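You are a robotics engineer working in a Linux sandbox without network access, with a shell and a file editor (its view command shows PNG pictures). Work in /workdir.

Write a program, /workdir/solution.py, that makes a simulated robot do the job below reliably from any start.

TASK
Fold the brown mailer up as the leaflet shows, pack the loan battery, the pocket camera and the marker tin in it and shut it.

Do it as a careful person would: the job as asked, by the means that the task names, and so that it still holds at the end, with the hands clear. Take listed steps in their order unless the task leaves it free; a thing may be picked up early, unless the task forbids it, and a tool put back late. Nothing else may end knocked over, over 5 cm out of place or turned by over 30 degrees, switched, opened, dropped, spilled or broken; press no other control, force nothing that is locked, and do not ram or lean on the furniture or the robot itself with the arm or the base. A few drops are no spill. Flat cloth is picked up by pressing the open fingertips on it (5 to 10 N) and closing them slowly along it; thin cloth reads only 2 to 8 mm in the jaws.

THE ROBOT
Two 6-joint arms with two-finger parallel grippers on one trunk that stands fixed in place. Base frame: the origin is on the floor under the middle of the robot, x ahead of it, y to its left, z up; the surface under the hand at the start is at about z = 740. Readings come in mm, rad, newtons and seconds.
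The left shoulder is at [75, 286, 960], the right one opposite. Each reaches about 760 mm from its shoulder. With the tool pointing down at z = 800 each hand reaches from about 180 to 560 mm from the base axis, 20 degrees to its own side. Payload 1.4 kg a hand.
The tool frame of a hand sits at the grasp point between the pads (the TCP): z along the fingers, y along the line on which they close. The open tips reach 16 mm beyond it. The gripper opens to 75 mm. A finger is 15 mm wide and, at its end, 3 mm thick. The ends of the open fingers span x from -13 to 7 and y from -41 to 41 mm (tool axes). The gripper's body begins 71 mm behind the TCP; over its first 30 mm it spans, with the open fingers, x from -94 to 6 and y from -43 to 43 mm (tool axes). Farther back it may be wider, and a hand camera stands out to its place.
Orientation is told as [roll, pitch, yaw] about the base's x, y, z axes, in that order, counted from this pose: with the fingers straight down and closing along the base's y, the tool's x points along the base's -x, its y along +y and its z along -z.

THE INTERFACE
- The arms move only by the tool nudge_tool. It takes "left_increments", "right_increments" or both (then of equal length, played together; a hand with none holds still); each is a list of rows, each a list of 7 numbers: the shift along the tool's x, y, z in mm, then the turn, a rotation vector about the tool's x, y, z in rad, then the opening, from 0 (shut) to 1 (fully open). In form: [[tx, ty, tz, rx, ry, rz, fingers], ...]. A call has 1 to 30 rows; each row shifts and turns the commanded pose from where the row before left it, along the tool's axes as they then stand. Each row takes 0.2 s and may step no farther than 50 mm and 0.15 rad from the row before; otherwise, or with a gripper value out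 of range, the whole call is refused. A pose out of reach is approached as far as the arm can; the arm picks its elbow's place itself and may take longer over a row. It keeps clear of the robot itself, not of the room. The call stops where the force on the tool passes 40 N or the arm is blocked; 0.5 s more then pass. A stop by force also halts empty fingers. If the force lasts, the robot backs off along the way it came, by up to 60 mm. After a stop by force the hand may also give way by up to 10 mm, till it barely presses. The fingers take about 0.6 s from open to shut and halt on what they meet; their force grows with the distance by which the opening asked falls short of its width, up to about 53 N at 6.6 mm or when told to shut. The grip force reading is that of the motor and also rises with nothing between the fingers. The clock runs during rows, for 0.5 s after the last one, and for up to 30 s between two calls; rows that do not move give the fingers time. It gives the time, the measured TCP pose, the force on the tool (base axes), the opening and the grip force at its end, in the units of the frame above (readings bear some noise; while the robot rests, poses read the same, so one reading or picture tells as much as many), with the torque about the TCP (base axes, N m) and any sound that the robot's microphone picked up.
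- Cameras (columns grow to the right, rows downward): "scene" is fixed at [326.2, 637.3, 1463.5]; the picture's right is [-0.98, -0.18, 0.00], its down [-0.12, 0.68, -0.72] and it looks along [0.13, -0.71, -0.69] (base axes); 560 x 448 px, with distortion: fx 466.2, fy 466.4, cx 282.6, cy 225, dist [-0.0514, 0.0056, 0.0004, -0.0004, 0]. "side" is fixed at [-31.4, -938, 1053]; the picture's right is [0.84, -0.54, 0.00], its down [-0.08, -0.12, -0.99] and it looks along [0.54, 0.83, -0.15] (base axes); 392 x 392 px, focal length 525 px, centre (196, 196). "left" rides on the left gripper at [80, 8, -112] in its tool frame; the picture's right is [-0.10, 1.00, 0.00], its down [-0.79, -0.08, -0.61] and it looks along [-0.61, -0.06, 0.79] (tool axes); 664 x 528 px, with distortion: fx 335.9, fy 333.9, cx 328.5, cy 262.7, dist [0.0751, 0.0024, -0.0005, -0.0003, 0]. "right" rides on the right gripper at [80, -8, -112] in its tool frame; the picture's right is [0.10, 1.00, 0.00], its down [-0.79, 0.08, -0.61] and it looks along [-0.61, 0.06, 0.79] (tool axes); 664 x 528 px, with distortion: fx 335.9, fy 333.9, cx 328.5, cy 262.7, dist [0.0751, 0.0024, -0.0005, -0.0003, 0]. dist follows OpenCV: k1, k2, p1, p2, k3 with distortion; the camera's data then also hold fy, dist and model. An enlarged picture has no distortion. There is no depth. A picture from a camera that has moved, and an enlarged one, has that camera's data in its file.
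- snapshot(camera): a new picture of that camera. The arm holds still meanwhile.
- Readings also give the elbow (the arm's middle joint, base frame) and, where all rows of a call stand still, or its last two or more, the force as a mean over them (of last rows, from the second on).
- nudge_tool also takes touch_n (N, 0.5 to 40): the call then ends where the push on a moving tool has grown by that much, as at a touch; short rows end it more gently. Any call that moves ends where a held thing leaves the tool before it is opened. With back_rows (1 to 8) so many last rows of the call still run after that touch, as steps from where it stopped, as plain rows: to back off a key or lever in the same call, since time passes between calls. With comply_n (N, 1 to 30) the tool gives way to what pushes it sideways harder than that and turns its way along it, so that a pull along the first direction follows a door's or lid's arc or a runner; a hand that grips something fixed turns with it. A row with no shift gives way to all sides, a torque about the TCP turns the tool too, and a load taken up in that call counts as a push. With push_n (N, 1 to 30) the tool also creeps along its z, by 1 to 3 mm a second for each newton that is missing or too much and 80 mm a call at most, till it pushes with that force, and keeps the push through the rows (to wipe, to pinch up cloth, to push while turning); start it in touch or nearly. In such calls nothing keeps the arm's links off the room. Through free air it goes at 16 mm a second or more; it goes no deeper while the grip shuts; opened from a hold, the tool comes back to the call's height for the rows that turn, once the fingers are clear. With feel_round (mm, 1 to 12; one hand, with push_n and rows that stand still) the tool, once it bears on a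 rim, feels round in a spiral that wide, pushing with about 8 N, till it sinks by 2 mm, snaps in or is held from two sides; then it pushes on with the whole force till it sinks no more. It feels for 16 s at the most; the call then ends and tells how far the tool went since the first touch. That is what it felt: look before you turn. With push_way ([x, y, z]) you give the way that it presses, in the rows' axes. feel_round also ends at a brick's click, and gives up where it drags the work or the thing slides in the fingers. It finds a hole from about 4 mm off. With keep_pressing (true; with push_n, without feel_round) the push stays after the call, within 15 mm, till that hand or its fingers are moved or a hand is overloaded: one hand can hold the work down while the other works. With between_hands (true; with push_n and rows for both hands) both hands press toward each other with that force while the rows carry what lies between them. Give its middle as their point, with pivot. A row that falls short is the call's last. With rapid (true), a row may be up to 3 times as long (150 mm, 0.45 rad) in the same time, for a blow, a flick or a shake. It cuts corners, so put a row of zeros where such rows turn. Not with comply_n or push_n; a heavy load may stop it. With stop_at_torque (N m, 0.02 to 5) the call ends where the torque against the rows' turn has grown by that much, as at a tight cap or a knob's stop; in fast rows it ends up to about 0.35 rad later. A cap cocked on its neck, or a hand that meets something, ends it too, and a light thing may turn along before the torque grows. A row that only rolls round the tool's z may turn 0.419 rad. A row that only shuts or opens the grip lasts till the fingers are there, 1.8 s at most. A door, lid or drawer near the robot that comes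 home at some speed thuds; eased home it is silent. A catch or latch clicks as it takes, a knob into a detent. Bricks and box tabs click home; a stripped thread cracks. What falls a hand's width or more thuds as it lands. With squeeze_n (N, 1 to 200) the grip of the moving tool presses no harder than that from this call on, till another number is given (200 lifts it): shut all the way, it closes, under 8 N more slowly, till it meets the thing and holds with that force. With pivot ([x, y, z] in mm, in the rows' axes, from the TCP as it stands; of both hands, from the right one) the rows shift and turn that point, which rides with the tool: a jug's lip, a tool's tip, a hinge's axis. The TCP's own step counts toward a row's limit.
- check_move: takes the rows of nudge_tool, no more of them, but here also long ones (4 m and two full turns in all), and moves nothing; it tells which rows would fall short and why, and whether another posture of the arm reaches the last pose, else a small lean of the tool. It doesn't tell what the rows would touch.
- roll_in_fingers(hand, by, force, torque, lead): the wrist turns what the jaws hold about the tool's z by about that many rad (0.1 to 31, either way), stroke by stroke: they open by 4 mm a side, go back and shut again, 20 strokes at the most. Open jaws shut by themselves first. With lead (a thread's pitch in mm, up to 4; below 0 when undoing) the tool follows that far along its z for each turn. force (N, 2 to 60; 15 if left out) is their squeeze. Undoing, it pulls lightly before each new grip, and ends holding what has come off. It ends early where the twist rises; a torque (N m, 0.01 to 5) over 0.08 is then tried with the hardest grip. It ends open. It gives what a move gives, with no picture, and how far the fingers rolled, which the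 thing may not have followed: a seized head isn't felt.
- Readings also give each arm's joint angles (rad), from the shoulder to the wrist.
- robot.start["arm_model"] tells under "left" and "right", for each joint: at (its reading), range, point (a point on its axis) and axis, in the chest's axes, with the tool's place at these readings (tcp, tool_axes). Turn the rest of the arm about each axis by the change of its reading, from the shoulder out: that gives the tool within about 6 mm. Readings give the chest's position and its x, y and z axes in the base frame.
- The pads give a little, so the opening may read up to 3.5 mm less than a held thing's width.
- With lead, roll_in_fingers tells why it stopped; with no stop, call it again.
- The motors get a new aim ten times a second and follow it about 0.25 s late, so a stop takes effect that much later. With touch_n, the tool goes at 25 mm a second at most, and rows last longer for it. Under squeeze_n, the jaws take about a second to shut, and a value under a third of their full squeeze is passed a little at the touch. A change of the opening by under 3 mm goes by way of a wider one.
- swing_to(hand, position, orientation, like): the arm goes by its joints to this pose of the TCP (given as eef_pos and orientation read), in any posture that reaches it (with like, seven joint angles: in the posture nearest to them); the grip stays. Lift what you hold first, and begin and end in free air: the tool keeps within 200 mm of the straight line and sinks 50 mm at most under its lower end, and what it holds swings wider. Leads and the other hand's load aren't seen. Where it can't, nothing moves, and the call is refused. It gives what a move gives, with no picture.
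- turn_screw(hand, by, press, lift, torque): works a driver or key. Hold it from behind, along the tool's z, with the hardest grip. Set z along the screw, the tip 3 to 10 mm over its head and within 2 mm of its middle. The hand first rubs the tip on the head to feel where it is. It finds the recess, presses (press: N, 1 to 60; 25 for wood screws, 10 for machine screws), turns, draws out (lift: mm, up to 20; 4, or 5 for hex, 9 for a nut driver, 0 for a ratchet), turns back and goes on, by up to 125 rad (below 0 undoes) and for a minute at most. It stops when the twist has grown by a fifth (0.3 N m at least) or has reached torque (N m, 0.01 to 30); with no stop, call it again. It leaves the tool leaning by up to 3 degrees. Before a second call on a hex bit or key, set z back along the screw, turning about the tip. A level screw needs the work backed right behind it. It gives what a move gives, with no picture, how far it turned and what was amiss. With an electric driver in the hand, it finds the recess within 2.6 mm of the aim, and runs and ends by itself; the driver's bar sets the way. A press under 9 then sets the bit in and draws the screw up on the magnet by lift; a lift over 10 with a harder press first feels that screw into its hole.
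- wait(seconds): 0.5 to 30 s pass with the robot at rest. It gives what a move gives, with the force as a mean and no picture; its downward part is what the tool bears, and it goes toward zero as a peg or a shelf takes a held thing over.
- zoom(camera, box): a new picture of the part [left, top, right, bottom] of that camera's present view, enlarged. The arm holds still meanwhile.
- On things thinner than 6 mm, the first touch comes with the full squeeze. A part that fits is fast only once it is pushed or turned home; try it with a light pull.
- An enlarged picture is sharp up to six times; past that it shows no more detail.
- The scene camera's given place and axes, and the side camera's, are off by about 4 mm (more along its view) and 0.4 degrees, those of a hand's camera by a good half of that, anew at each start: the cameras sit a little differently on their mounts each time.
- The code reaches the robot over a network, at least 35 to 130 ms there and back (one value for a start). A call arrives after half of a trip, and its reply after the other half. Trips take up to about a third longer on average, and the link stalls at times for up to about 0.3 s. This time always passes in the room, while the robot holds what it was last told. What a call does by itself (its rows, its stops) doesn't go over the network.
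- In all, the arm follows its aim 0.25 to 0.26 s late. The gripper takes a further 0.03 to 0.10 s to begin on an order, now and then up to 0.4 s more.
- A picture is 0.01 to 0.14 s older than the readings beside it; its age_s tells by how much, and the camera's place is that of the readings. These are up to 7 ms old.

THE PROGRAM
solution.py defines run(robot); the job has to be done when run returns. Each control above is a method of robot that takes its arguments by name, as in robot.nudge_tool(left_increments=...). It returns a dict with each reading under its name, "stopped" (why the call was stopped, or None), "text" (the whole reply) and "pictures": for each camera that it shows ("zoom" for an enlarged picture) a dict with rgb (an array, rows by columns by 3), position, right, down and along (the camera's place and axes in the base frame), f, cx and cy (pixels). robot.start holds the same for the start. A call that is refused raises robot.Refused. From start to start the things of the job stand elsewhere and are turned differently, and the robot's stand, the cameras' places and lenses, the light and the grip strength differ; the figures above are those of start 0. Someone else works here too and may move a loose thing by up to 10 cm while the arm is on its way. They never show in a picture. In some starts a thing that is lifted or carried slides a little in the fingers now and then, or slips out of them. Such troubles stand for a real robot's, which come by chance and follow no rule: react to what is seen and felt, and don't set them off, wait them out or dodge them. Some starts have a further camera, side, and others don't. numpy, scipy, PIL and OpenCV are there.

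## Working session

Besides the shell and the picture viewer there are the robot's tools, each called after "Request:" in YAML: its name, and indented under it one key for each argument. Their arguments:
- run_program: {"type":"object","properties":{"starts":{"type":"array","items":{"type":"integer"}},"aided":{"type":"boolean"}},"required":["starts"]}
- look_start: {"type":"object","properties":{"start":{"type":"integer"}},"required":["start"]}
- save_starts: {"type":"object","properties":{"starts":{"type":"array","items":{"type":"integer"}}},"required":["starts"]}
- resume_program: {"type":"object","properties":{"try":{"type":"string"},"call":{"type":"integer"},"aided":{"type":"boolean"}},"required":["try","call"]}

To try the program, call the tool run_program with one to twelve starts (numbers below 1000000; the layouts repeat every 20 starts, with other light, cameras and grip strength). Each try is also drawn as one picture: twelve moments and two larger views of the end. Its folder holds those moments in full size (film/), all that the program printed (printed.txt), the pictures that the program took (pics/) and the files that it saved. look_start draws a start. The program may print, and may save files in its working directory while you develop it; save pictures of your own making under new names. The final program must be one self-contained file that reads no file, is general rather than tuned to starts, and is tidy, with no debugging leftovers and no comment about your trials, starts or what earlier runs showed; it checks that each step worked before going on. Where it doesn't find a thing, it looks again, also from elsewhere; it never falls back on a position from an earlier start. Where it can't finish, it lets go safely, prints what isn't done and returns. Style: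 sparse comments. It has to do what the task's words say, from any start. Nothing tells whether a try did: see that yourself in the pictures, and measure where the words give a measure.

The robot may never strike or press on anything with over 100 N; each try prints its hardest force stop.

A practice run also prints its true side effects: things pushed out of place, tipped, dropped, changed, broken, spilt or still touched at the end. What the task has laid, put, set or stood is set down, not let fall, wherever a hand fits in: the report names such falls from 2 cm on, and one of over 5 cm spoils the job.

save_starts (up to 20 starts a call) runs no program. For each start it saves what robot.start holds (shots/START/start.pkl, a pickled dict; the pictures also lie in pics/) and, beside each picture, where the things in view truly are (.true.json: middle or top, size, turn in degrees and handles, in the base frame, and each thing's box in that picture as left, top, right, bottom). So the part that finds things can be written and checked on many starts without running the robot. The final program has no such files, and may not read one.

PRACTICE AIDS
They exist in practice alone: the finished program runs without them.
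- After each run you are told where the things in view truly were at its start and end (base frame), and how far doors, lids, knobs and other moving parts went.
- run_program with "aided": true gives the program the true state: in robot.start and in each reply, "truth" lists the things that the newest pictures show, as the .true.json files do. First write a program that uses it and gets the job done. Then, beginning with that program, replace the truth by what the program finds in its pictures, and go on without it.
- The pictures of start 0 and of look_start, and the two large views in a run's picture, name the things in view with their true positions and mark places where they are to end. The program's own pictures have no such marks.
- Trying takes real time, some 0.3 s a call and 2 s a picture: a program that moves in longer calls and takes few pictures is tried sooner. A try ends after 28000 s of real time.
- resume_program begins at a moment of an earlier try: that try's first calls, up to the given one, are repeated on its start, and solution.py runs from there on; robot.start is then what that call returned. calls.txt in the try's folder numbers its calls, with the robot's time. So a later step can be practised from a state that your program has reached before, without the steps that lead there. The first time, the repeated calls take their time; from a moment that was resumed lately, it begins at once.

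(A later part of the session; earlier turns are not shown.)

Request:
run_program:
  starts: [0,1,2,3,5,6,7,8,9,10,13,19]
  aided: true

```text
start 0: the program ran to its end; ended at 1278 s after 670 calls; force stops 1, the hardest at 40 N; side effects: none; picture: runs/059_start0/film.png
truly, at the start (base frame, mm): brown mailer middle [390.0, -20.0, 741.0], turned -114.0 degrees; loan battery middle [453.0, 262.0, 753.0], turned 76.0 degrees; brown mailer inside top [393.0, -22.0, 742.0], turned -114.0 degrees; pocket camera middle [675.0, -287.0, 754.0], turned 141.0 degrees; marker tin middle [509.0, -238.0, 752.0], turned -87.0 degrees; marker block middle [359.0, -595.0, 752.0], turned 6.0 degrees; marker block middle [359.0, -495.0, 752.0], turned 82.0 degrees; marker block middle [359.0, -695.0, 752.0], turned -6.0 degrees; brown mailer front wall middle [319.0, 11.0, 741.0], turned to 0.0 degrees (shut 90.0, open 0.0); brown mailer left front ear middle [367.0, 116.0, 741.0], turned to -0.0 degrees (shut 90.0, open 0.0); marker block middle [414.0, -395.0, 752.0], turned 96.0 degrees; brown mailer right front ear middle [274.0, -96.0, 741.0], turned to -0.0 degrees (shut 90.0, open 0.0); brown mailer left outer wall middle [439.0, 92.0, 741.0], turned to -0.0 degrees (shut 90.0, open 0.0); brown mailer left wall top middle [450.0, 118.0, 741.0], turned to -0.0 degrees (shut 90.0, open 0.0); brown mailer right outer wall middle [341.0, -132.0, 741.0], turned to -0.0 degrees (shut 90.0, open 0.0); marker block middle [494.0, -395.0, 752.0], turned -174.0 degrees
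truly, at the end (base frame, mm): brown mailer middle [386.0, 17.0, 741.0], turned -88.0 degrees; loan battery middle [385.0, 75.0, 755.0], turned 3.0 degrees; brown mailer inside top [390.0, 17.0, 742.0], turned -88.0 degrees; pocket camera middle [395.0, -42.0, 756.0], turned 94.0 degrees; marker tin middle [395.0, 19.0, 754.0], turned -81.0 degrees; brown mailer left wall top middle [383.0, 111.0, 793.0], turned to 84.1 degrees (shut 90.0, open 0.0); brown mailer right wall top middle [390.0, -77.0, 793.0], turned to 84.3 degrees (shut 90.0, open 0.0); brown mailer left lid wing middle [379.0, 104.0, 781.0], turned to 92.1 degrees (shut 90.0, open 0.0); brown mailer right lid wing middle [386.0, -70.0, 781.0], turned to 92.5 degrees (shut 90.0, open 0.0); brown mailer left front ear middle [351.0, 110.0, 768.0], turned to 89.4 degrees (shut 90.0, open 0.0); brown mailer right front ear middle [358.0, -78.0, 768.0], turned to 89.4 degrees (shut 90.0, open 0.0); brown mailer left inner wall middle [383.0, 108.0, 768.0], turned to 95.1 degrees (shut 90.0, open 0.0); brown mailer left outer wall middle [383.0, 113.0, 767.0], turned to 89.5 degrees (shut 90.0, open 0.0); brown mailer right inner wall middle [390.0, -74.0, 768.0], turned to 94.9 degrees (shut 90.0, open 0.0); brown mailer right outer wall middle [390.0, -79.0, 767.0], turned to 89.5 degrees (shut 90.0, open 0.0); brown mailer lid middle [386.0, 17.0, 800.0], turned to 80.7 degrees (shut 90.0, open 0.0)
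truly, parts that move: brown mailer front wall turns from 90 (shut) to 0 (open) degrees: 0 at the start, 0 to 145.2 on the way, 83.2 at the end; brown mailer left front ear turns from 90 (shut) to 0 (open) degrees: -0 at the start, -9 to 150.5 on the way, 89.4 at the end; brown mailer right front ear turns from 90 (shut) to 0 (open) degrees: -0 at the start, -9 to 149.8 on the way, 89.4 at the end; brown mailer left outer wall turns from 90 (shut) to 0 (open) degrees: -0 at the start, -10.4 to 90.5 on the way, 89.5 at the end; brown mailer left wall top turns from 90 (shut) to 0 (open) degrees: -0 at the start, -0.1 to 90.3 on the way, 84.1 at the end; brown mailer right outer wall turns from 90 (shut) to 0 (open) degrees: -0 at the start, -0.1 to 90.5 on the way, 89.5 at the end; brown mailer right inner wall turns from 90 (shut) to 0 (open) degrees: 0 at the start, -1.5 to 108.6 on the way, 94.9 at the end; brown mailer right wall top turns from 90 (shut) to 0 (open) degrees: -0 at the start, -0.1 to 87.6 on the way, 84.3 at the end
FAILED could not shut the lid ensure<shut<fold_and_pack<job<guarded
END t 1278.1 calls 670 cpu 27

start 1: the program ran to its end; ended at 721 s after 363 calls; force stops 0; side effects: kit box is still touched; kit box right side is still touched; picture: runs/059_start1/film.png
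truly, at the start (base frame, mm): brown mailer middle [422.0, -41.0, 741.0], turned -99.0 degrees; loan battery middle [448.0, 295.0, 753.0], turned 28.0 degrees; brown mailer inside top [426.0, -42.0, 742.0], turned -99.0 degrees; pocket camera middle [475.0, -259.0, 754.0], turned 62.0 degrees; marker tin middle [634.0, -215.0, 752.0], turned 43.0 degrees; brown mailer right front ear middle [330.0, -144.0, 741.0], turned to -0.0 degrees (shut 90.0, open 0.0); brown mailer right inner wall middle [395.0, -217.0, 741.0], turned to 0.0 degrees (shut 90.0, open 0.0); brown mailer right wall top middle [399.0, -189.0, 741.0], turned to -0.0 degrees (shut 90.0, open 0.0); brown mailer right outer wall middle [403.0, -162.0, 741.0], turned to -0.0 degrees (shut 90.0, open 0.0); brown mailer left front ear middle [365.0, 85.0, 741.0], turned to -0.0 degrees (shut 90.0, open 0.0); brown mailer right back ear middle [479.0, -166.0, 741.0], turned to 0.0 degrees (shut 90.0, open 0.0); brown mailer front wall middle [346.0, -29.0, 741.0], turned to 0.0 degrees (shut 90.0, open 0.0); brown mailer left outer wall middle [440.0, 80.0, 741.0], turned to -0.0 degrees (shut 90.0, open 0.0); brown mailer left wall top middle [445.0, 108.0, 741.0], turned to -0.0 degrees (shut 90.0, open 0.0); brown mailer left inner wall middle [449.0, 135.0, 741.0], turned to 0.0 degrees (shut 90.0, open 0.0); brown mailer back wall middle [498.0, -53.0, 741.0], turned to -0.0 degrees (shut 90.0, open 0.0)
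truly, at the end (base frame, mm): brown mailer middle [429.0, 12.0, 741.0], turned -101.0 degrees; loan battery middle [478.0, 301.0, 753.0], turned 61.0 degrees; brown mailer inside top [433.0, 11.0, 742.0], turned -101.0 degrees; pocket camera middle [537.0, -262.0, 754.0], turned 59.0 degrees; marker tin middle [634.0, -215.0, 752.0], turned 43.0 degrees; brown mailer right outer wall middle [406.0, -108.0, 742.0], turned to 1.2 degrees (shut 90.0, open 0.0); brown mailer right wall top middle [401.0, -136.0, 743.0], turned to 15.1 degrees (shut 90.0, open 0.0); brown mailer right front ear middle [356.0, -92.0, 765.0], turned to -1.0 degrees (shut 90.0, open 0.0); brown mailer right back ear middle [463.0, -112.0, 765.0], turned to -1.1 degrees (shut 90.0, open 0.0); brown mailer right inner wall middle [396.0, -162.0, 751.0], turned to 1.1 degrees (shut 90.0, open 0.0); brown mailer right lid wing middle [476.0, -105.0, 843.0], turned to -0.2 degrees (shut 90.0, open 0.0); brown mailer front wall middle [377.0, 22.0, 767.0], turned to 86.9 degrees (shut 90.0, open 0.0); brown mailer back wall middle [484.0, 2.0, 767.0], turned to 78.2 degrees (shut 90.0, open 0.0); brown mailer lid middle [496.0, -1.0, 841.0], turned to 4.2 degrees (shut 90.0, open 0.0); brown mailer left front ear middle [403.0, 134.0, 766.0], turned to 12.0 degrees (shut 90.0, open 0.0); brown mailer tuck flap middle [505.0, -2.0, 913.0], turned to -0.0 degrees (shut 90.0, open 0.0)
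truly, parts that move: brown mailer right front ear turns from 90 (shut) to 0 (open) degrees: -0 at the start, -9.5 to 3.9 on the way, -1 at the end; brown mailer right inner wall turns from 90 (shut) to 0 (open) degrees: 0 at the start, -4.8 to 14.9 on the way, 1.1 at the end; brown mailer right wall top turns from 90 (shut) to 0 (open) degrees: -0 at the start, -0.1 to 48.8 on the way, 15.1 at the end; brown mailer right outer wall turns from 90 (shut) to 0 (open) degrees: -0 at the start, -0.1 to 36.6 on the way, 1.2 at the end; brown mailer left front ear turns from 90 (shut) to 0 (open) degrees: -0 at the start, -9.5 to 25.3 on the way, 12 at the end; brown mailer right back ear turns from 90 (shut) to 0 (open) degrees: 0 at the start, -8.8 to 0.1 on the way, -1.1 at the end; brown mailer front wall turns from 90 (shut) to 0 (open) degrees: 0 at the start, 0 to 145.5 on the way, 86.9 at the end; brown mailer left outer wall turns from 90 (shut) to 0 (open) degrees: -0 at the start, -5.6 to 3.9 on the way, -0 at the end
FAILED could not fold the left front ear ensure<fold_front_and_ears<fold_and_pack<job<guarded
END t 720.9 calls 363 cpu 15

start 2: the program ran to its end; ended at 1172 s after 610 calls; force stops 0; side effects: none; picture: runs/059_start2/film.png
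truly, at the start (base frame, mm): brown mailer middle [498.0, -50.0, 741.0], turned -63.0 degrees; loan battery middle [514.0, 283.0, 753.0], turned -126.0 degrees; brown mailer inside top [501.0, -49.0, 742.0], turned -63.0 degrees; pocket camera middle [618.0, -209.0, 756.0], turned -141.0 degrees; marker tin middle [427.0, -236.0, 752.0], turned -57.0 degrees; brown mailer left inner wall middle [416.0, 108.0, 741.0], turned to -0.0 degrees (shut 90.0, open 0.0); brown mailer left front ear middle [378.0, 18.0, 741.0], turned to -0.0 degrees (shut 90.0, open 0.0); brown mailer left wall top middle [429.0, 83.0, 741.0], turned to -0.0 degrees (shut 90.0, open 0.0); brown mailer right front ear middle [484.0, -188.0, 741.0], turned to -0.0 degrees (shut 90.0, open 0.0); brown mailer front wall middle [430.0, -85.0, 741.0], turned to -0.0 degrees (shut 90.0, open 0.0); brown mailer left outer wall middle [442.0, 58.0, 741.0], turned to -0.0 degrees (shut 90.0, open 0.0); brown mailer left back ear middle [512.0, 87.0, 741.0], turned to 0.0 degrees (shut 90.0, open 0.0); brown mailer right outer wall middle [554.0, -159.0, 741.0], turned to -0.0 degrees (shut 90.0, open 0.0); brown mailer right wall top middle [566.0, -184.0, 741.0], turned to -0.0 degrees (shut 90.0, open 0.0); brown mailer right inner wall middle [579.0, -209.0, 741.0], turned to -0.0 degrees (shut 90.0, open 0.0); marker block middle [514.0, -395.0, 752.0], turned 96.0 degrees
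truly, at the end (base frame, mm): brown mailer middle [419.0, 4.0, 741.0], turned -90.0 degrees; loan battery middle [421.0, 63.0, 755.0], turned 179.0 degrees; brown mailer inside top [423.0, 4.0, 742.0], turned -90.0 degrees; pocket camera middle [421.0, -57.0, 756.0], turned 90.0 degrees; marker tin middle [429.0, 1.0, 754.0], turned -60.0 degrees; brown mailer right wall top middle [419.0, -89.0, 793.0], turned to 86.7 degrees (shut 90.0, open 0.0); brown mailer left wall top middle [420.0, 98.0, 793.0], turned to 87.7 degrees (shut 90.0, open 0.0); brown mailer right front ear middle [387.0, -89.0, 768.0], turned to 89.4 degrees (shut 90.0, open 0.0); brown mailer left front ear middle [388.0, 98.0, 768.0], turned to 89.4 degrees (shut 90.0, open 0.0); brown mailer right lid wing middle [418.0, -82.0, 772.0], turned to 93.0 degrees (shut 90.0, open 0.0); brown mailer left lid wing middle [419.0, 91.0, 772.0], turned to 92.5 degrees (shut 90.0, open 0.0); brown mailer right inner wall middle [419.0, -87.0, 768.0], turned to 92.5 degrees (shut 90.0, open 0.0); brown mailer right outer wall middle [419.0, -92.0, 767.0], turned to 89.5 degrees (shut 90.0, open 0.0); brown mailer left outer wall middle [420.0, 100.0, 767.0], turned to 89.5 degrees (shut 90.0, open 0.0); brown mailer left inner wall middle [420.0, 95.0, 768.0], turned to 91.5 degrees (shut 90.0, open 0.0); brown mailer lid middle [419.0, 4.0, 791.0], turned to 90.9 degrees (shut 90.0, open 0.0)
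truly, parts that move: brown mailer left inner wall turns from 90 (shut) to 0 (open) degrees: -0 at the start, -0 to 109.8 on the way, 91.5 at the end; brown mailer left front ear turns from 90 (shut) to 0 (open) degrees: -0 at the start, -6.3 to 146.2 on the way, 89.4 at the end; brown mailer left wall top turns from 90 (shut) to 0 (open) degrees: -0 at the start, -0.2 to 92.8 on the way, 87.7 at the end; brown mailer right front ear turns from 90 (shut) to 0 (open) degrees: -0 at the start, -6.3 to 151.2 on the way, 89.4 at the end; brown mailer front wall turns from 90 (shut) to 0 (open) degrees: -0 at the start, -0 to 143.1 on the way, 83.5 at the end; brown mailer left outer wall turns from 90 (shut) to 0 (open) degrees: -0 at the start, -4.5 to 90.5 on the way, 89.5 at the end; brown mailer left back ear turns from 90 (shut) to 0 (open) degrees: 0 at the start, -10.1 to 143.2 on the way, 89.5 at the end; brown mailer right outer wall turns from 90 (shut) to 0 (open) degrees: -0 at the start, -0.1 to 90.5 on the way, 89.5 at the end
END t 1171.9 calls 610 cpu 20

start 3: the program ran to its end; ended at 1185 s after 582 calls; force stops 0; side effects: none; picture: runs/059_start3/film.png
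truly, at the start (base frame, mm): brown mailer middle [335.0, -80.0, 741.0], turned -114.0 degrees; loan battery middle [407.0, 199.0, 753.0], turned -57.0 degrees; brown mailer inside top [339.0, -81.0, 742.0], turned -114.0 degrees; pocket camera middle [372.0, -340.0, 754.0], turned -53.0 degrees; marker tin middle [532.0, -304.0, 752.0], turned -113.0 degrees; brown mailer left front ear middle [313.0, 57.0, 741.0], turned to -0.0 degrees (shut 90.0, open 0.0); brown mailer front wall middle [265.0, -48.0, 741.0], turned to 0.0 degrees (shut 90.0, open 0.0); brown mailer left outer wall middle [385.0, 32.0, 741.0], turned to -0.0 degrees (shut 90.0, open 0.0); brown mailer left wall top middle [396.0, 58.0, 741.0], turned to -0.0 degrees (shut 90.0, open 0.0); brown mailer left inner wall middle [408.0, 83.0, 741.0], turned to -0.0 degrees (shut 90.0, open 0.0); brown mailer right inner wall middle [263.0, -242.0, 741.0], turned to -0.0 degrees (shut 90.0, open 0.0); brown mailer right back ear middle [357.0, -216.0, 741.0], turned to 0.0 degrees (shut 90.0, open 0.0); brown mailer right wall top middle [274.0, -217.0, 741.0], turned to -0.0 degrees (shut 90.0, open 0.0); brown mailer right outer wall middle [285.0, -191.0, 741.0], turned to -0.0 degrees (shut 90.0, open 0.0); brown mailer right lid wing middle [433.0, -240.0, 741.0], turned to 0.0 degrees (shut 90.0, open 0.0); brown mailer left back ear middle [451.0, -5.0, 741.0], turned to 0.0 degrees (shut 90.0, open 0.0)
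truly, at the end (base frame, mm): brown mailer middle [416.0, -8.0, 741.0], turned -90.0 degrees; loan battery middle [229.0, 201.0, 753.0], turned -92.0 degrees; brown mailer inside top [420.0, -8.0, 742.0], turned -90.0 degrees; pocket camera middle [484.0, -332.0, 754.0], turned -95.0 degrees; marker tin middle [617.0, -305.0, 752.0], turned -113.0 degrees; brown mailer left lid wing middle [483.0, 99.0, 843.0], turned to 0.2 degrees (shut 90.0, open 0.0); brown mailer right lid wing middle [482.0, -114.0, 843.0], turned to -0.8 degrees (shut 90.0, open 0.0); brown mailer left inner wall middle [417.0, 124.0, 785.0], turned to 14.8 degrees (shut 90.0, open 0.0); brown mailer left front ear middle [386.0, 87.0, 767.0], turned to 88.2 degrees (shut 90.0, open 0.0); brown mailer right front ear middle [386.0, -103.0, 767.0], turned to 85.3 degrees (shut 90.0, open 0.0); brown mailer tuck flap middle [492.0, -8.0, 914.0], turned to -0.0 degrees (shut 90.0, open 0.0); brown mailer left wall top middle [417.0, 137.0, 761.0], turned to 84.0 degrees (shut 90.0, open 0.0); brown mailer left back ear middle [450.0, 86.0, 768.0], turned to 89.4 degrees (shut 90.0, open 0.0); brown mailer right back ear middle [449.0, -104.0, 768.0], turned to 81.1 degrees (shut 90.0, open 0.0); brown mailer left outer wall middle [417.0, 113.0, 750.0], turned to 19.6 degrees (shut 90.0, open 0.0); brown mailer lid middle [482.0, -8.0, 842.0], turned to 0.6 degrees (shut 90.0, open 0.0)
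truly, parts that move: brown mailer left front ear turns from 90 (shut) to 0 (open) degrees: -0 at the start, -9.9 to 148.9 on the way, 88.2 at the end; brown mailer front wall turns from 90 (shut) to 0 (open) degrees: 0 at the start, 0 to 145.7 on the way, 86.9 at the end; brown mailer left outer wall turns from 90 (shut) to 0 (open) degrees: -0 at the start, -0.1 to 83.9 on the way, 19.6 at the end; brown mailer left wall top turns from 90 (shut) to 0 (open) degrees: -0 at the start, -0.1 to 143 on the way, 84 at the end; brown mailer left inner wall turns from 90 (shut) to 0 (open) degrees: -0 at the start, -0.5 to 31.2 on the way, 14.8 at the end; brown mailer right inner wall turns from 90 (shut) to 0 (open) degrees: -0 at the start, -0 to 24.6 on the way, 10.6 at the end; brown mailer right back ear turns from 90 (shut) to 0 (open) degrees: 0 at the start, -4.6 to 138.2 on the way, 81.1 at the end; brown mailer right wall top turns from 90 (shut) to 0 (open) degrees: -0 at the start, -0.1 to 19.7 on the way, 6 at the end
FAILED could not raise the first side wall ensure<first_side<<lambda><ensure<fold_sides
END t 1185.1 calls 582 cpu 20

start 5: the program ran to its end; ended at 582 s after 308 calls; force stops 0; side effects: marker tin was let fall 3 cm into its place; picture: runs/059_start5/film.png
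truly, at the start (base frame, mm): brown mailer middle [405.0, 183.0, 741.0], turned 145.0 degrees; loan battery middle [399.0, 390.0, 753.0], turned -133.0 degrees; brown mailer inside top [403.0, 180.0, 742.0], turned 145.0 degrees; pocket camera middle [551.0, -106.0, 754.0], turned -3.0 degrees; marker tin middle [467.0, -110.0, 752.0], turned 22.0 degrees; marker block middle [359.0, -395.0, 752.0], turned 82.0 degrees; brown mailer right front ear middle [354.0, 311.0, 741.0], turned to -0.0 degrees (shut 90.0, open 0.0); brown mailer right outer wall middle [306.0, 253.0, 741.0], turned to -0.0 degrees (shut 90.0, open 0.0); brown mailer right wall top middle [282.0, 270.0, 741.0], turned to -0.0 degrees (shut 90.0, open 0.0); marker block middle [359.0, -495.0, 752.0], turned 6.0 degrees; brown mailer right inner wall middle [260.0, 286.0, 741.0], turned to -0.0 degrees (shut 90.0, open 0.0); brown mailer front wall middle [449.0, 246.0, 741.0], turned to 0.0 degrees (shut 90.0, open 0.0); brown mailer right back ear middle [268.0, 188.0, 741.0], turned to 0.0 degrees (shut 90.0, open 0.0); marker block middle [414.0, -295.0, 752.0], turned 96.0 degrees; brown mailer back wall middle [361.0, 120.0, 741.0], turned to -0.0 degrees (shut 90.0, open 0.0); marker block middle [359.0, -595.0, 752.0], turned -6.0 degrees
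truly, at the end (base frame, mm): brown mailer middle [373.0, -21.0, 741.0], turned -89.0 degrees; loan battery middle [481.0, 411.0, 753.0], turned -166.0 degrees; brown mailer inside top [377.0, -21.0, 742.0], turned -89.0 degrees; pocket camera middle [606.0, -137.0, 754.0], turned -73.0 degrees; marker tin middle [485.0, -142.0, 763.0], turned 7.0 degrees; brown mailer right lid wing middle [431.0, -126.0, 844.0], turned to 0.1 degrees (shut 90.0, open 0.0); brown mailer left lid wing middle [421.0, 86.0, 844.0], turned to 15.0 degrees (shut 90.0, open 0.0); brown mailer tuck flap middle [430.0, -19.0, 916.0], turned to 0.0 degrees (shut 90.0, open 0.0); brown mailer right back ear middle [428.0, -135.0, 765.0], turned to -1.0 degrees (shut 90.0, open 0.0); brown mailer lid middle [428.0, -19.0, 843.0], turned to 1.5 degrees (shut 90.0, open 0.0); brown mailer left back ear middle [423.0, 96.0, 765.0], turned to -1.0 degrees (shut 90.0, open 0.0); marker block middle [574.0, -295.0, 752.0], turned -85.0 degrees; marker block middle [494.0, -295.0, 752.0], turned -174.0 degrees; brown mailer back wall middle [426.0, -20.0, 767.0], turned to 87.1 degrees (shut 90.0, open 0.0); brown mailer right inner wall middle [377.0, -196.0, 753.0], turned to 3.0 degrees (shut 90.0, open 0.0); brown mailer right wall top middle [377.0, -171.0, 742.0], turned to 21.5 degrees (shut 90.0, open 0.0)
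truly, parts that move: brown mailer right front ear turns from 90 (shut) to 0 (open) degrees: -0 at the start, -0 to 2.3 on the way, 1.3 at the end; brown mailer right outer wall turns from 90 (shut) to 0 (open) degrees: -0 at the start, -0.4 to 15.3 on the way, -0 at the end; brown mailer right wall top turns from 90 (shut) to 0 (open) degrees: -0 at the start, -0.1 to 48.7 on the way, 21.5 at the end; brown mailer right inner wall turns from 90 (shut) to 0 (open) degrees: -0 at the start, -0 to 15.3 on the way, 3 at the end; brown mailer front wall turns from 90 (shut) to 0 (open) degrees: 0 at the start, 0 to 68.6 on the way, 30.5 at the end; brown mailer right back ear turns from 90 (shut) to 0 (open) degrees: 0 at the start, -12.3 to 0.9 on the way, -1 at the end; brown mailer back wall turns from 90 (shut) to 0 (open) degrees: -0 at the start, -0.7 to 87.1 on the way, 87.1 at the end; brown mailer right lid wing turns from 90 (shut) to 0 (open) degrees: 0 at the start, -0.1 to 0.1 on the way, 0.1 at the end
FAILED the tin was not found locate<clear_zones<fold_and_pack<job<guarded
END t 581.8 calls 308 cpu 13

start 6: the program ran to its end; ended at 1351 s after 717 calls; force stops 1, the hardest at 40 N; side effects: none; picture: runs/059_start6/film.png
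truly, at the start (base frame, mm): brown mailer middle [473.0, -163.0, 741.0], turned -63.0 degrees; loan battery middle [568.0, 258.0, 753.0], turned -11.0 degrees; brown mailer inside top [476.0, -161.0, 742.0], turned -63.0 degrees; pocket camera middle [699.0, -172.0, 755.0], turned 112.0 degrees; marker tin middle [624.0, -271.0, 752.0], turned -46.0 degrees; brown mailer front wall middle [405.0, -198.0, 741.0], turned to 0.0 degrees (shut 90.0, open 0.0); brown mailer right front ear middle [459.0, -300.0, 741.0], turned to 0.0 degrees (shut 90.0, open 0.0); brown mailer left front ear middle [352.0, -95.0, 741.0], turned to -0.0 degrees (shut 90.0, open 0.0); brown mailer right outer wall middle [529.0, -271.0, 741.0], turned to 0.0 degrees (shut 90.0, open 0.0); brown mailer left inner wall middle [391.0, -5.0, 741.0], turned to -0.0 degrees (shut 90.0, open 0.0); brown mailer right wall top middle [542.0, -296.0, 741.0], turned to -0.0 degrees (shut 90.0, open 0.0); brown mailer left outer wall middle [416.0, -55.0, 741.0], turned to -0.0 degrees (shut 90.0, open 0.0); brown mailer left wall top middle [403.0, -30.0, 741.0], turned to -0.0 degrees (shut 90.0, open 0.0); brown mailer right inner wall middle [555.0, -321.0, 741.0], turned to -0.0 degrees (shut 90.0, open 0.0); marker block middle [464.0, -445.0, 752.0], turned 96.0 degrees; brown mailer back wall middle [541.0, -127.0, 741.0], turned to -0.0 degrees (shut 90.0, open 0.0)
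truly, at the end (base frame, mm): brown mailer middle [406.0, 14.0, 741.0], turned -90.0 degrees; loan battery middle [568.0, 258.0, 753.0], turned -11.0 degrees; brown mailer inside top [410.0, 14.0, 742.0], turned -90.0 degrees; pocket camera middle [683.0, -274.0, 754.0], turned 92.0 degrees; marker tin middle [481.0, -271.0, 752.0], turned -43.0 degrees; brown mailer left wall top middle [405.0, 123.0, 793.0], turned to 34.5 degrees (shut 90.0, open 0.0); brown mailer left inner wall middle [405.0, 97.0, 795.0], turned to 71.8 degrees (shut 90.0, open 0.0); brown mailer left front ear middle [368.0, 107.0, 771.0], turned to 89.3 degrees (shut 90.0, open 0.0); brown mailer right front ear middle [369.0, -81.0, 771.0], turned to 86.5 degrees (shut 90.0, open 0.0); brown mailer left outer wall middle [405.0, 117.0, 766.0], turned to 74.2 degrees (shut 90.0, open 0.0); brown mailer left lid wing middle [496.0, 121.0, 837.0], turned to -0.9 degrees (shut 90.0, open 0.0); brown mailer right lid wing middle [497.0, -92.0, 837.0], turned to -1.0 degrees (shut 90.0, open 0.0); brown mailer left back ear middle [445.0, 109.0, 772.0], turned to 87.2 degrees (shut 90.0, open 0.0); brown mailer right back ear middle [446.0, -79.0, 772.0], turned to 89.6 degrees (shut 90.0, open 0.0); brown mailer front wall middle [347.0, 13.0, 766.0], turned to 72.6 degrees (shut 90.0, open 0.0); brown mailer right inner wall middle [407.0, -162.0, 752.0], turned to 13.4 degrees (shut 90.0, open 0.0)
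truly, parts that move: brown mailer front wall turns from 90 (shut) to 0 (open) degrees: 0 at the start, 0 to 144.3 on the way, 72.6 at the end; brown mailer right front ear turns from 90 (shut) to 0 (open) degrees: 0 at the start, -7.1 to 147.8 on the way, 86.5 at the end; brown mailer left front ear turns from 90 (shut) to 0 (open) degrees: -0 at the start, -7.1 to 156.1 on the way, 89.3 at the end; brown mailer right outer wall turns from 90 (shut) to 0 (open) degrees: 0 at the start, -13.5 to 2.2 on the way, 0.7 at the end; brown mailer left inner wall turns from 90 (shut) to 0 (open) degrees: -0 at the start, -9.1 to 128.6 on the way, 71.8 at the end; brown mailer right wall top turns from 90 (shut) to 0 (open) degrees: -0 at the start, -0.1 to 20.9 on the way, 7.7 at the end; brown mailer left outer wall turns from 90 (shut) to 0 (open) degrees: -0 at the start, -0.1 to 127.7 on the way, 74.2 at the end; brown mailer left wall top turns from 90 (shut) to 0 (open) degrees: -0 at the start, -8.6 to 63.6 on the way, 34.5 at the end
FAILED could not lock the left side wall ensure<fold_sides<fold_and_pack<job<guarded
END t 1350.7 calls 717 cpu 25

start 7: the program ran to its end; ended at 595 s after 320 calls; force stops 3, the hardest at 42 N; side effects: none; picture: runs/059_start7/film.png
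truly, at the start (base frame, mm): brown mailer middle [395.0, -2.0, 741.0], turned -111.0 degrees; loan battery middle [515.0, 233.0, 753.0], turned 94.0 degrees; brown mailer inside top [398.0, -3.0, 742.0], turned -111.0 degrees; pocket camera middle [550.0, -244.0, 754.0], turned 24.0 degrees; marker tin middle [474.0, -214.0, 752.0], turned -76.0 degrees; marker block middle [359.0, -495.0, 752.0], turned 82.0 degrees; brown mailer front wall middle [323.0, 26.0, 741.0], turned to 0.0 degrees (shut 90.0, open 0.0); brown mailer left front ear middle [366.0, 133.0, 741.0], turned to -0.0 degrees (shut 90.0, open 0.0); marker block middle [359.0, -595.0, 752.0], turned 6.0 degrees; brown mailer right front ear middle [283.0, -82.0, 741.0], turned to -0.0 degrees (shut 90.0, open 0.0); marker block middle [414.0, -395.0, 752.0], turned 96.0 degrees; brown mailer left outer wall middle [439.0, 112.0, 741.0], turned to -0.0 degrees (shut 90.0, open 0.0); brown mailer left wall top middle [449.0, 138.0, 741.0], turned to -0.0 degrees (shut 90.0, open 0.0); brown mailer left inner wall middle [459.0, 164.0, 741.0], turned to 0.0 degrees (shut 90.0, open 0.0); marker block middle [359.0, -695.0, 752.0], turned -6.0 degrees; brown mailer right outer wall middle [350.0, -115.0, 741.0], turned to -0.0 degrees (shut 90.0, open 0.0)
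truly, at the end (base frame, mm): brown mailer middle [389.0, 25.0, 747.0], turned -87.0 degrees; loan battery middle [479.0, 274.0, 753.0], turned 176.0 degrees; brown mailer inside top [393.0, 25.0, 748.0], turned -87.0 degrees; pocket camera middle [550.0, -244.0, 754.0], turned 24.0 degrees; marker tin middle [616.0, -158.0, 752.0], turned -82.0 degrees; brown mailer right front ear middle [348.0, -90.0, 781.0], turned to -1.0 degrees (shut 90.0, open 0.0); brown mailer left lid wing middle [447.0, 143.0, 839.0], turned to 0.4 degrees (shut 90.0, open 0.0); brown mailer right lid wing middle [458.0, -69.0, 858.0], turned to -0.6 degrees (shut 90.0, open 0.0); brown mailer tuck flap middle [462.0, 44.0, 919.0], turned to -0.1 degrees (shut 90.0, open 0.0); brown mailer left front ear middle [330.0, 138.0, 761.0], turned to -18.6 degrees (shut 90.0, open 0.0); brown mailer left inner wall middle [381.0, 180.0, 764.0], turned to 76.9 degrees (shut 90.0, open 0.0); brown mailer lid middle [452.0, 37.0, 847.0], turned to -1.2 degrees (shut 90.0, open 0.0); brown mailer right inner wall middle [397.0, -150.0, 771.0], turned to 4.1 degrees (shut 90.0, open 0.0); brown mailer right outer wall middle [395.0, -97.0, 758.0], turned to 0.3 degrees (shut 90.0, open 0.0); brown mailer right wall top middle [396.0, -125.0, 761.0], turned to 12.7 degrees (shut 90.0, open 0.0); brown mailer front wall middle [343.0, 25.0, 772.0], turned to 102.2 degrees (shut 90.0, open 0.0)
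truly, parts that move: brown mailer front wall turns from 90 (shut) to 0 (open) degrees: 0 at the start, 0 to 143.9 on the way, 102.2 at the end; brown mailer left front ear turns from 90 (shut) to 0 (open) degrees: -0 at the start, -19.2 to 1 on the way, -18.6 at the end; brown mailer right front ear turns from 90 (shut) to 0 (open) degrees: -0 at the start, -6.6 to 4.3 on the way, -1 at the end; brown mailer left outer wall turns from 90 (shut) to 0 (open) degrees: -0 at the start, -7.2 to 5.3 on the way, 5.2 at the end; brown mailer left wall top turns from 90 (shut) to 0 (open) degrees: -0 at the start, -0.1 to 15.2 on the way, 4.9 at the end; brown mailer left inner wall turns from 90 (shut) to 0 (open) degrees: 0 at the start, 0 to 86.6 on the way, 76.9 at the end; brown mailer right outer wall turns from 90 (shut) to 0 (open) degrees: -0 at the start, -13.7 to 33.8 on the way, 0.3 at the end; brown mailer right inner wall turns from 90 (shut) to 0 (open) degrees: 0 at the start, -2.9 to 16.5 on the way, 4.1 at the end
FAILED could not fold the left front ear ensure<fold_front_and_ears<fold_and_pack<job<guarded
END t 594.7 calls 320 cpu 16

start 8: the program ran to its end; ended at 1023 s after 515 calls; force stops 1, the hardest at 40 N; side effects: kit box is still touched; picture: runs/059_start8/film.png
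truly, at the start (base frame, mm): brown mailer middle [446.0, 58.0, 741.0], turned -58.0 degrees; loan battery middle [708.0, 207.0, 753.0], turned 13.0 degrees; brown mailer inside top [449.0, 60.0, 742.0], turned -58.0 degrees; pocket camera middle [356.0, -228.0, 754.0], turned -100.0 degrees; marker tin middle [688.0, -151.0, 752.0], turned 161.0 degrees; brown mailer right front ear middle [442.0, -79.0, 741.0], turned to -0.0 degrees (shut 90.0, open 0.0); brown mailer left front ear middle [321.0, 117.0, 741.0], turned to -0.0 degrees (shut 90.0, open 0.0); brown mailer left wall top middle [367.0, 186.0, 741.0], turned to -0.0 degrees (shut 90.0, open 0.0); brown mailer left outer wall middle [382.0, 162.0, 741.0], turned to -0.0 degrees (shut 90.0, open 0.0); brown mailer left inner wall middle [352.0, 210.0, 741.0], turned to 0.0 degrees (shut 90.0, open 0.0); brown mailer front wall middle [381.0, 18.0, 741.0], turned to 0.0 degrees (shut 90.0, open 0.0); brown mailer right wall top middle [525.0, -69.0, 741.0], turned to -0.0 degrees (shut 90.0, open 0.0); brown mailer right outer wall middle [510.0, -45.0, 741.0], turned to -0.0 degrees (shut 90.0, open 0.0); brown mailer right inner wall middle [539.0, -93.0, 741.0], turned to 0.0 degrees (shut 90.0, open 0.0); brown mailer left back ear middle [449.0, 196.0, 741.0], turned to 0.0 degrees (shut 90.0, open 0.0); marker block middle [464.0, -395.0, 752.0], turned 96.0 degrees
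truly, at the end (base frame, mm): brown mailer middle [397.0, 19.0, 740.0], turned -103.0 degrees; loan battery middle [708.0, 207.0, 753.0], turned 13.0 degrees; brown mailer inside top [401.0, 18.0, 741.0], turned -103.0 degrees; pocket camera middle [532.0, -289.0, 754.0], turned -102.0 degrees; marker tin middle [688.0, -151.0, 752.0], turned 161.0 degrees; brown mailer left front ear middle [386.0, 119.0, 769.0], turned to 84.1 degrees (shut 90.0, open 0.0); brown mailer left back ear middle [450.0, 104.0, 769.0], turned to 85.6 degrees (shut 90.0, open 0.0); brown mailer left outer wall middle [424.0, 138.0, 744.0], turned to 2.9 degrees (shut 90.0, open 0.0); brown mailer front wall middle [344.0, 31.0, 766.0], turned to 82.9 degrees (shut 90.0, open 0.0); brown mailer back wall middle [450.0, 7.0, 766.0], turned to 82.0 degrees (shut 90.0, open 0.0); brown mailer left wall top middle [430.0, 166.0, 746.0], turned to 5.3 degrees (shut 90.0, open 0.0); brown mailer lid middle [455.0, 4.0, 841.0], turned to 6.7 degrees (shut 90.0, open 0.0); brown mailer left lid wing middle [478.0, 108.0, 845.0], turned to 0.6 degrees (shut 90.0, open 0.0); brown mailer left inner wall middle [436.0, 192.0, 753.0], turned to 6.0 degrees (shut 90.0, open 0.0); brown mailer right inner wall middle [380.0, -55.0, 792.0], turned to 73.4 degrees (shut 90.0, open 0.0); brown mailer right lid wing middle [430.0, -99.0, 841.0], turned to 4.7 degrees (shut 90.0, open 0.0)
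truly, parts that move: brown mailer right front ear turns from 90 (shut) to 0 (open) degrees: -0 at the start, -9.7 to 149 on the way, 88.3 at the end; brown mailer left front ear turns from 90 (shut) to 0 (open) degrees: -0 at the start, -9.7 to 143.1 on the way, 84.1 at the end; brown mailer left wall top turns from 90 (shut) to 0 (open) degrees: -0 at the start, -0.1 to 15.5 on the way, 5.3 at the end; brown mailer left outer wall turns from 90 (shut) to 0 (open) degrees: -0 at the start, -7.2 to 12.7 on the way, 2.9 at the end; brown mailer left inner wall turns from 90 (shut) to 0 (open) degrees: 0 at the start, 0 to 6.4 on the way, 6 at the end; brown mailer front wall turns from 90 (shut) to 0 (open) degrees: 0 at the start, 0 to 145.6 on the way, 82.9 at the end; brown mailer right wall top turns from 90 (shut) to 0 (open) degrees: -0 at the start, -0.2 to 57.7 on the way, 30.1 at the end; brown mailer right outer wall turns from 90 (shut) to 0 (open) degrees: -0 at the start, -0.1 to 90.5 on the way, 83.4 at the end
FAILED could not lock the right side wall ensure<fold_sides<fold_and_pack<job<guarded
END t 1022.9 calls 515 cpu 19

start 9: the program ran to its end; ended at 193 s after 118 calls; force stops 0; side effects: none; picture: runs/059_start9/film.png
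truly, at the start (base frame, mm): brown mailer middle [383.0, 95.0, 741.0], turned 139.0 degrees; loan battery middle [444.0, 313.0, 753.0], turned -28.0 degrees; brown mailer inside top [381.0, 92.0, 742.0], turned 139.0 degrees; pocket camera middle [434.0, -210.0, 754.0], turned -111.0 degrees; marker tin middle [658.0, -183.0, 752.0], turned 75.0 degrees; brown mailer left lid wing middle [362.0, -91.0, 741.0], turned to 0.0 degrees (shut 90.0, open 0.0); brown mailer lid middle [282.0, -20.0, 741.0], turned to -0.0 degrees (shut 90.0, open 0.0); brown mailer tuck flap middle [234.0, -75.0, 741.0], turned to -0.0 degrees (shut 90.0, open 0.0); brown mailer left back ear middle [420.0, -38.0, 741.0], turned to 0.0 degrees (shut 90.0, open 0.0); brown mailer back wall middle [332.0, 37.0, 741.0], turned to -0.0 degrees (shut 90.0, open 0.0); brown mailer right outer wall middle [292.0, 175.0, 741.0], turned to -0.0 degrees (shut 90.0, open 0.0); brown mailer right back ear middle [247.0, 114.0, 741.0], turned to 0.0 degrees (shut 90.0, open 0.0); brown mailer right wall top middle [270.0, 194.0, 741.0], turned to -0.0 degrees (shut 90.0, open 0.0); brown mailer right lid wing middle [201.0, 49.0, 741.0], turned to 0.0 degrees (shut 90.0, open 0.0); brown mailer left outer wall middle [475.0, 15.0, 741.0], turned to -0.0 degrees (shut 90.0, open 0.0); brown mailer right inner wall middle [249.0, 212.0, 741.0], turned to 0.0 degrees (shut 90.0, open 0.0)
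truly, at the end (base frame, mm): brown mailer middle [339.0, 2.0, 741.0], turned -91.0 degrees; loan battery middle [475.0, 398.0, 753.0], turned -23.0 degrees; brown mailer inside top [343.0, 1.0, 742.0], turned -91.0 degrees; pocket camera middle [434.0, -210.0, 754.0], turned -111.0 degrees; marker tin middle [658.0, -183.0, 752.0], turned 75.0 degrees; brown mailer left lid wing middle [495.0, 105.0, 741.0], turned to 0.3 degrees (shut 90.0, open 0.0); brown mailer lid middle [492.0, -1.0, 741.0], turned to 0.2 degrees (shut 90.0, open 0.0); brown mailer tuck flap middle [564.0, -3.0, 741.0], turned to -0.0 degrees (shut 90.0, open 0.0); brown mailer left back ear middle [416.0, 116.0, 741.0], turned to 0.2 degrees (shut 90.0, open 0.0); brown mailer back wall middle [416.0, 0.0, 741.0], turned to -0.0 degrees (shut 90.0, open 0.0); brown mailer right lid wing middle [491.0, -108.0, 741.0], turned to -0.1 degrees (shut 90.0, open 0.0); brown mailer right back ear middle [412.0, -115.0, 741.0], turned to 0.1 degrees (shut 90.0, open 0.0); marker block middle [524.0, -395.0, 752.0], turned -85.0 degrees; marker block middle [444.0, -395.0, 752.0], turned -174.0 degrees; brown mailer right inner wall middle [335.0, -176.0, 741.0], turned to -0.1 degrees (shut 90.0, open 0.0); brown mailer left outer wall middle [341.0, 124.0, 741.0], turned to 0.0 degrees (shut 90.0, open 0.0)
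truly, parts that move: brown mailer left lid wing turns from 90 (shut) to 0 (open) degrees: 0 at the start, 0 to 0.3 on the way, 0.3 at the end; brown mailer lid turns from 90 (shut) to 0 (open) degrees: -0 at the start, -0 to 0.2 on the way, 0.2 at the end; brown mailer tuck flap turns from 90 (shut) to 0 (open) degrees: -0 at the start, -0 to -0 on the way, -0 at the end; brown mailer left back ear turns from 90 (shut) to 0 (open) degrees: 0 at the start, 0 to 0.2 on the way, 0.2 at the end; brown mailer back wall turns from 90 (shut) to 0 (open) degrees: -0 at the start, -0.1 to -0 on the way, -0 at the end; brown mailer right outer wall turns from 90 (shut) to 0 (open) degrees: -0 at the start, -0.4 to 0.1 on the way, 0.1 at the end; brown mailer right back ear turns from 90 (shut) to 0 (open) degrees: 0 at the start, 0 to 0.1 on the way, 0.1 at the end; brown mailer right wall top turns from 90 (shut) to 0 (open) degrees: -0 at the start, -0.1 to -0 on the way, -0 at the end
FAILED the battery was not found locate<clear_zones<prepare<job<guarded
END t 192.6 calls 118 cpu 7

start 10: the program ran to its end; ended at 1153 s after 558 calls; force stops 0; side effects: none; picture: runs/059_start10/film.png
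truly, at the start (base frame, mm): brown mailer middle [467.0, 37.0, 741.0], turned -116.0 degrees; loan battery middle [693.0, 303.0, 753.0], turned -99.0 degrees; brown mailer inside top [471.0, 35.0, 742.0], turned -116.0 degrees; pocket camera middle [522.0, -161.0, 754.0], turned 23.0 degrees; marker tin middle [618.0, -160.0, 752.0], turned 147.0 degrees; marker block middle [409.0, -445.0, 752.0], turned 82.0 degrees; marker block middle [409.0, -545.0, 752.0], turned 6.0 degrees; brown mailer front wall middle [399.0, 71.0, 741.0], turned to 0.0 degrees (shut 90.0, open 0.0); brown mailer left front ear middle [451.0, 174.0, 741.0], turned to -0.0 degrees (shut 90.0, open 0.0); marker block middle [464.0, -345.0, 752.0], turned 96.0 degrees; marker block middle [409.0, -645.0, 752.0], turned -6.0 degrees; brown mailer right front ear middle [348.0, -33.0, 741.0], turned to -0.0 degrees (shut 90.0, open 0.0); brown mailer left outer wall middle [522.0, 146.0, 741.0], turned to -0.0 degrees (shut 90.0, open 0.0); brown mailer left wall top middle [534.0, 171.0, 741.0], turned to -0.0 degrees (shut 90.0, open 0.0); brown mailer left inner wall middle [547.0, 196.0, 741.0], turned to -0.0 degrees (shut 90.0, open 0.0); brown mailer right outer wall middle [413.0, -72.0, 741.0], turned to -0.0 degrees (shut 90.0, open 0.0)
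truly, at the end (base frame, mm): brown mailer middle [409.0, 18.0, 741.0], turned -92.0 degrees; loan battery middle [693.0, 303.0, 753.0], turned -99.0 degrees; brown mailer inside top [413.0, 18.0, 742.0], turned -92.0 degrees; pocket camera middle [559.0, -218.0, 754.0], turned 99.0 degrees; marker tin middle [618.0, -160.0, 752.0], turned 147.0 degrees; brown mailer left lid wing middle [468.0, 123.0, 844.0], turned to 0.7 degrees (shut 90.0, open 0.0); brown mailer right lid wing middle [457.0, -90.0, 844.0], turned to 8.9 degrees (shut 90.0, open 0.0); brown mailer left wall top middle [413.0, 112.0, 794.0], turned to 75.6 degrees (shut 90.0, open 0.0); brown mailer right wall top middle [406.0, -75.0, 793.0], turned to 86.6 degrees (shut 90.0, open 0.0); brown mailer left outer wall middle [413.0, 114.0, 767.0], turned to 89.6 degrees (shut 90.0, open 0.0); brown mailer left front ear middle [382.0, 113.0, 767.0], turned to 89.4 degrees (shut 90.0, open 0.0); brown mailer right outer wall middle [406.0, -78.0, 767.0], turned to 89.4 degrees (shut 90.0, open 0.0); brown mailer left inner wall middle [413.0, 109.0, 769.0], turned to 103.5 degrees (shut 90.0, open 0.0); brown mailer right front ear middle [375.0, -74.0, 767.0], turned to 89.4 degrees (shut 90.0, open 0.0); brown mailer right inner wall middle [406.0, -72.0, 768.0], turned to 92.5 degrees (shut 90.0, open 0.0); brown mailer left back ear middle [444.0, 111.0, 767.0], turned to 89.4 degrees (shut 90.0, open 0.0)
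truly, parts that move: brown mailer front wall turns from 90 (shut) to 0 (open) degrees: 0 at the start, 0 to 145.2 on the way, 86.6 at the end; brown mailer left front ear turns from 90 (shut) to 0 (open) degrees: -0 at the start, -8.8 to 148.3 on the way, 89.4 at the end; brown mailer right front ear turns from 90 (shut) to 0 (open) degrees: -0 at the start, -8.8 to 147.3 on the way, 89.4 at the end; brown mailer left outer wall turns from 90 (shut) to 0 (open) degrees: -0 at the start, -3.1 to 90.5 on the way, 89.6 at the end; brown mailer left wall top turns from 90 (shut) to 0 (open) degrees: -0 at the start, -0.1 to 86.6 on the way, 75.6 at the end; brown mailer left inner wall turns from 90 (shut) to 0 (open) degrees: -0 at the start, -0 to 104 on the way, 103.5 at the end; brown mailer right outer wall turns from 90 (shut) to 0 (open) degrees: -0 at the start, -0.1 to 90.5 on the way, 89.4 at the end; brown mailer right inner wall turns from 90 (shut) to 0 (open) degrees: -0 at the start, -9 to 103.6 on the way, 92.5 at the end
FAILED could not pack the battery pack_all<fold_and_pack<job<guarded
END t 1153.0 calls 558 cpu 18

start 13: the program ran to its end; ended at 928 s after 501 calls; force stops 0; side effects: none; picture: runs/059_start13/film.png
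truly, at the start (base frame, mm): brown mailer middle [397.0, 64.0, 741.0], turned 137.0 degrees; loan battery middle [526.0, 234.0, 753.0], turned 5.0 degrees; brown mailer inside top [394.0, 61.0, 742.0], turned 137.0 degrees; pocket camera middle [456.0, -211.0, 754.0], turned 133.0 degrees; marker tin middle [528.0, -125.0, 752.0], turned 75.0 degrees; brown mailer right outer wall middle [307.0, 147.0, 741.0], turned to -0.0 degrees (shut 90.0, open 0.0); brown mailer right wall top middle [286.0, 166.0, 741.0], turned to -0.0 degrees (shut 90.0, open 0.0); brown mailer right back ear middle [261.0, 87.0, 741.0], turned to 0.0 degrees (shut 90.0, open 0.0); brown mailer right inner wall middle [266.0, 185.0, 741.0], turned to 0.0 degrees (shut 90.0, open 0.0); brown mailer right front ear middle [363.0, 198.0, 741.0], turned to -0.0 degrees (shut 90.0, open 0.0); marker block middle [309.0, -545.0, 752.0], turned 82.0 degrees; marker block middle [364.0, -445.0, 752.0], turned 96.0 degrees; brown mailer back wall middle [344.0, 7.0, 741.0], turned to -0.0 degrees (shut 90.0, open 0.0); brown mailer front wall middle [449.0, 120.0, 741.0], turned to 0.0 degrees (shut 90.0, open 0.0); brown mailer right lid wing middle [214.0, 23.0, 741.0], turned to 0.0 degrees (shut 90.0, open 0.0); brown mailer lid middle [293.0, -48.0, 741.0], turned to -0.0 degrees (shut 90.0, open 0.0)
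truly, at the end (base frame, mm): brown mailer middle [340.0, 73.0, 741.0], turned -87.0 degrees; loan battery middle [523.0, 266.0, 753.0], turned -4.0 degrees; brown mailer inside top [344.0, 73.0, 742.0], turned -87.0 degrees; pocket camera middle [468.0, -282.0, 754.0], turned 93.0 degrees; marker tin middle [633.0, -280.0, 752.0], turned 57.0 degrees; brown mailer tuck flap middle [385.0, 75.0, 915.0], turned to 0.2 degrees (shut 90.0, open 0.0); brown mailer left lid wing middle [384.0, 182.0, 844.0], turned to 0.7 degrees (shut 90.0, open 0.0); brown mailer right lid wing middle [389.0, -31.0, 844.0], turned to 16.9 degrees (shut 90.0, open 0.0); brown mailer lid middle [390.0, 75.0, 843.0], turned to 5.3 degrees (shut 90.0, open 0.0); brown mailer right front ear middle [274.0, -46.0, 755.0], turned to 0.4 degrees (shut 90.0, open 0.0); brown mailer left front ear middle [264.0, 185.0, 755.0], turned to 1.2 degrees (shut 90.0, open 0.0); brown mailer right inner wall middle [348.0, -104.0, 750.0], turned to 12.8 degrees (shut 90.0, open 0.0); brown mailer left back ear middle [387.0, 190.0, 765.0], turned to -1.1 degrees (shut 90.0, open 0.0); brown mailer left outer wall middle [334.0, 195.0, 742.0], turned to 2.1 degrees (shut 90.0, open 0.0); brown mailer right wall top middle [347.0, -77.0, 742.0], turned to 4.2 degrees (shut 90.0, open 0.0); brown mailer right back ear middle [397.0, -40.0, 765.0], turned to -1.1 degrees (shut 90.0, open 0.0)
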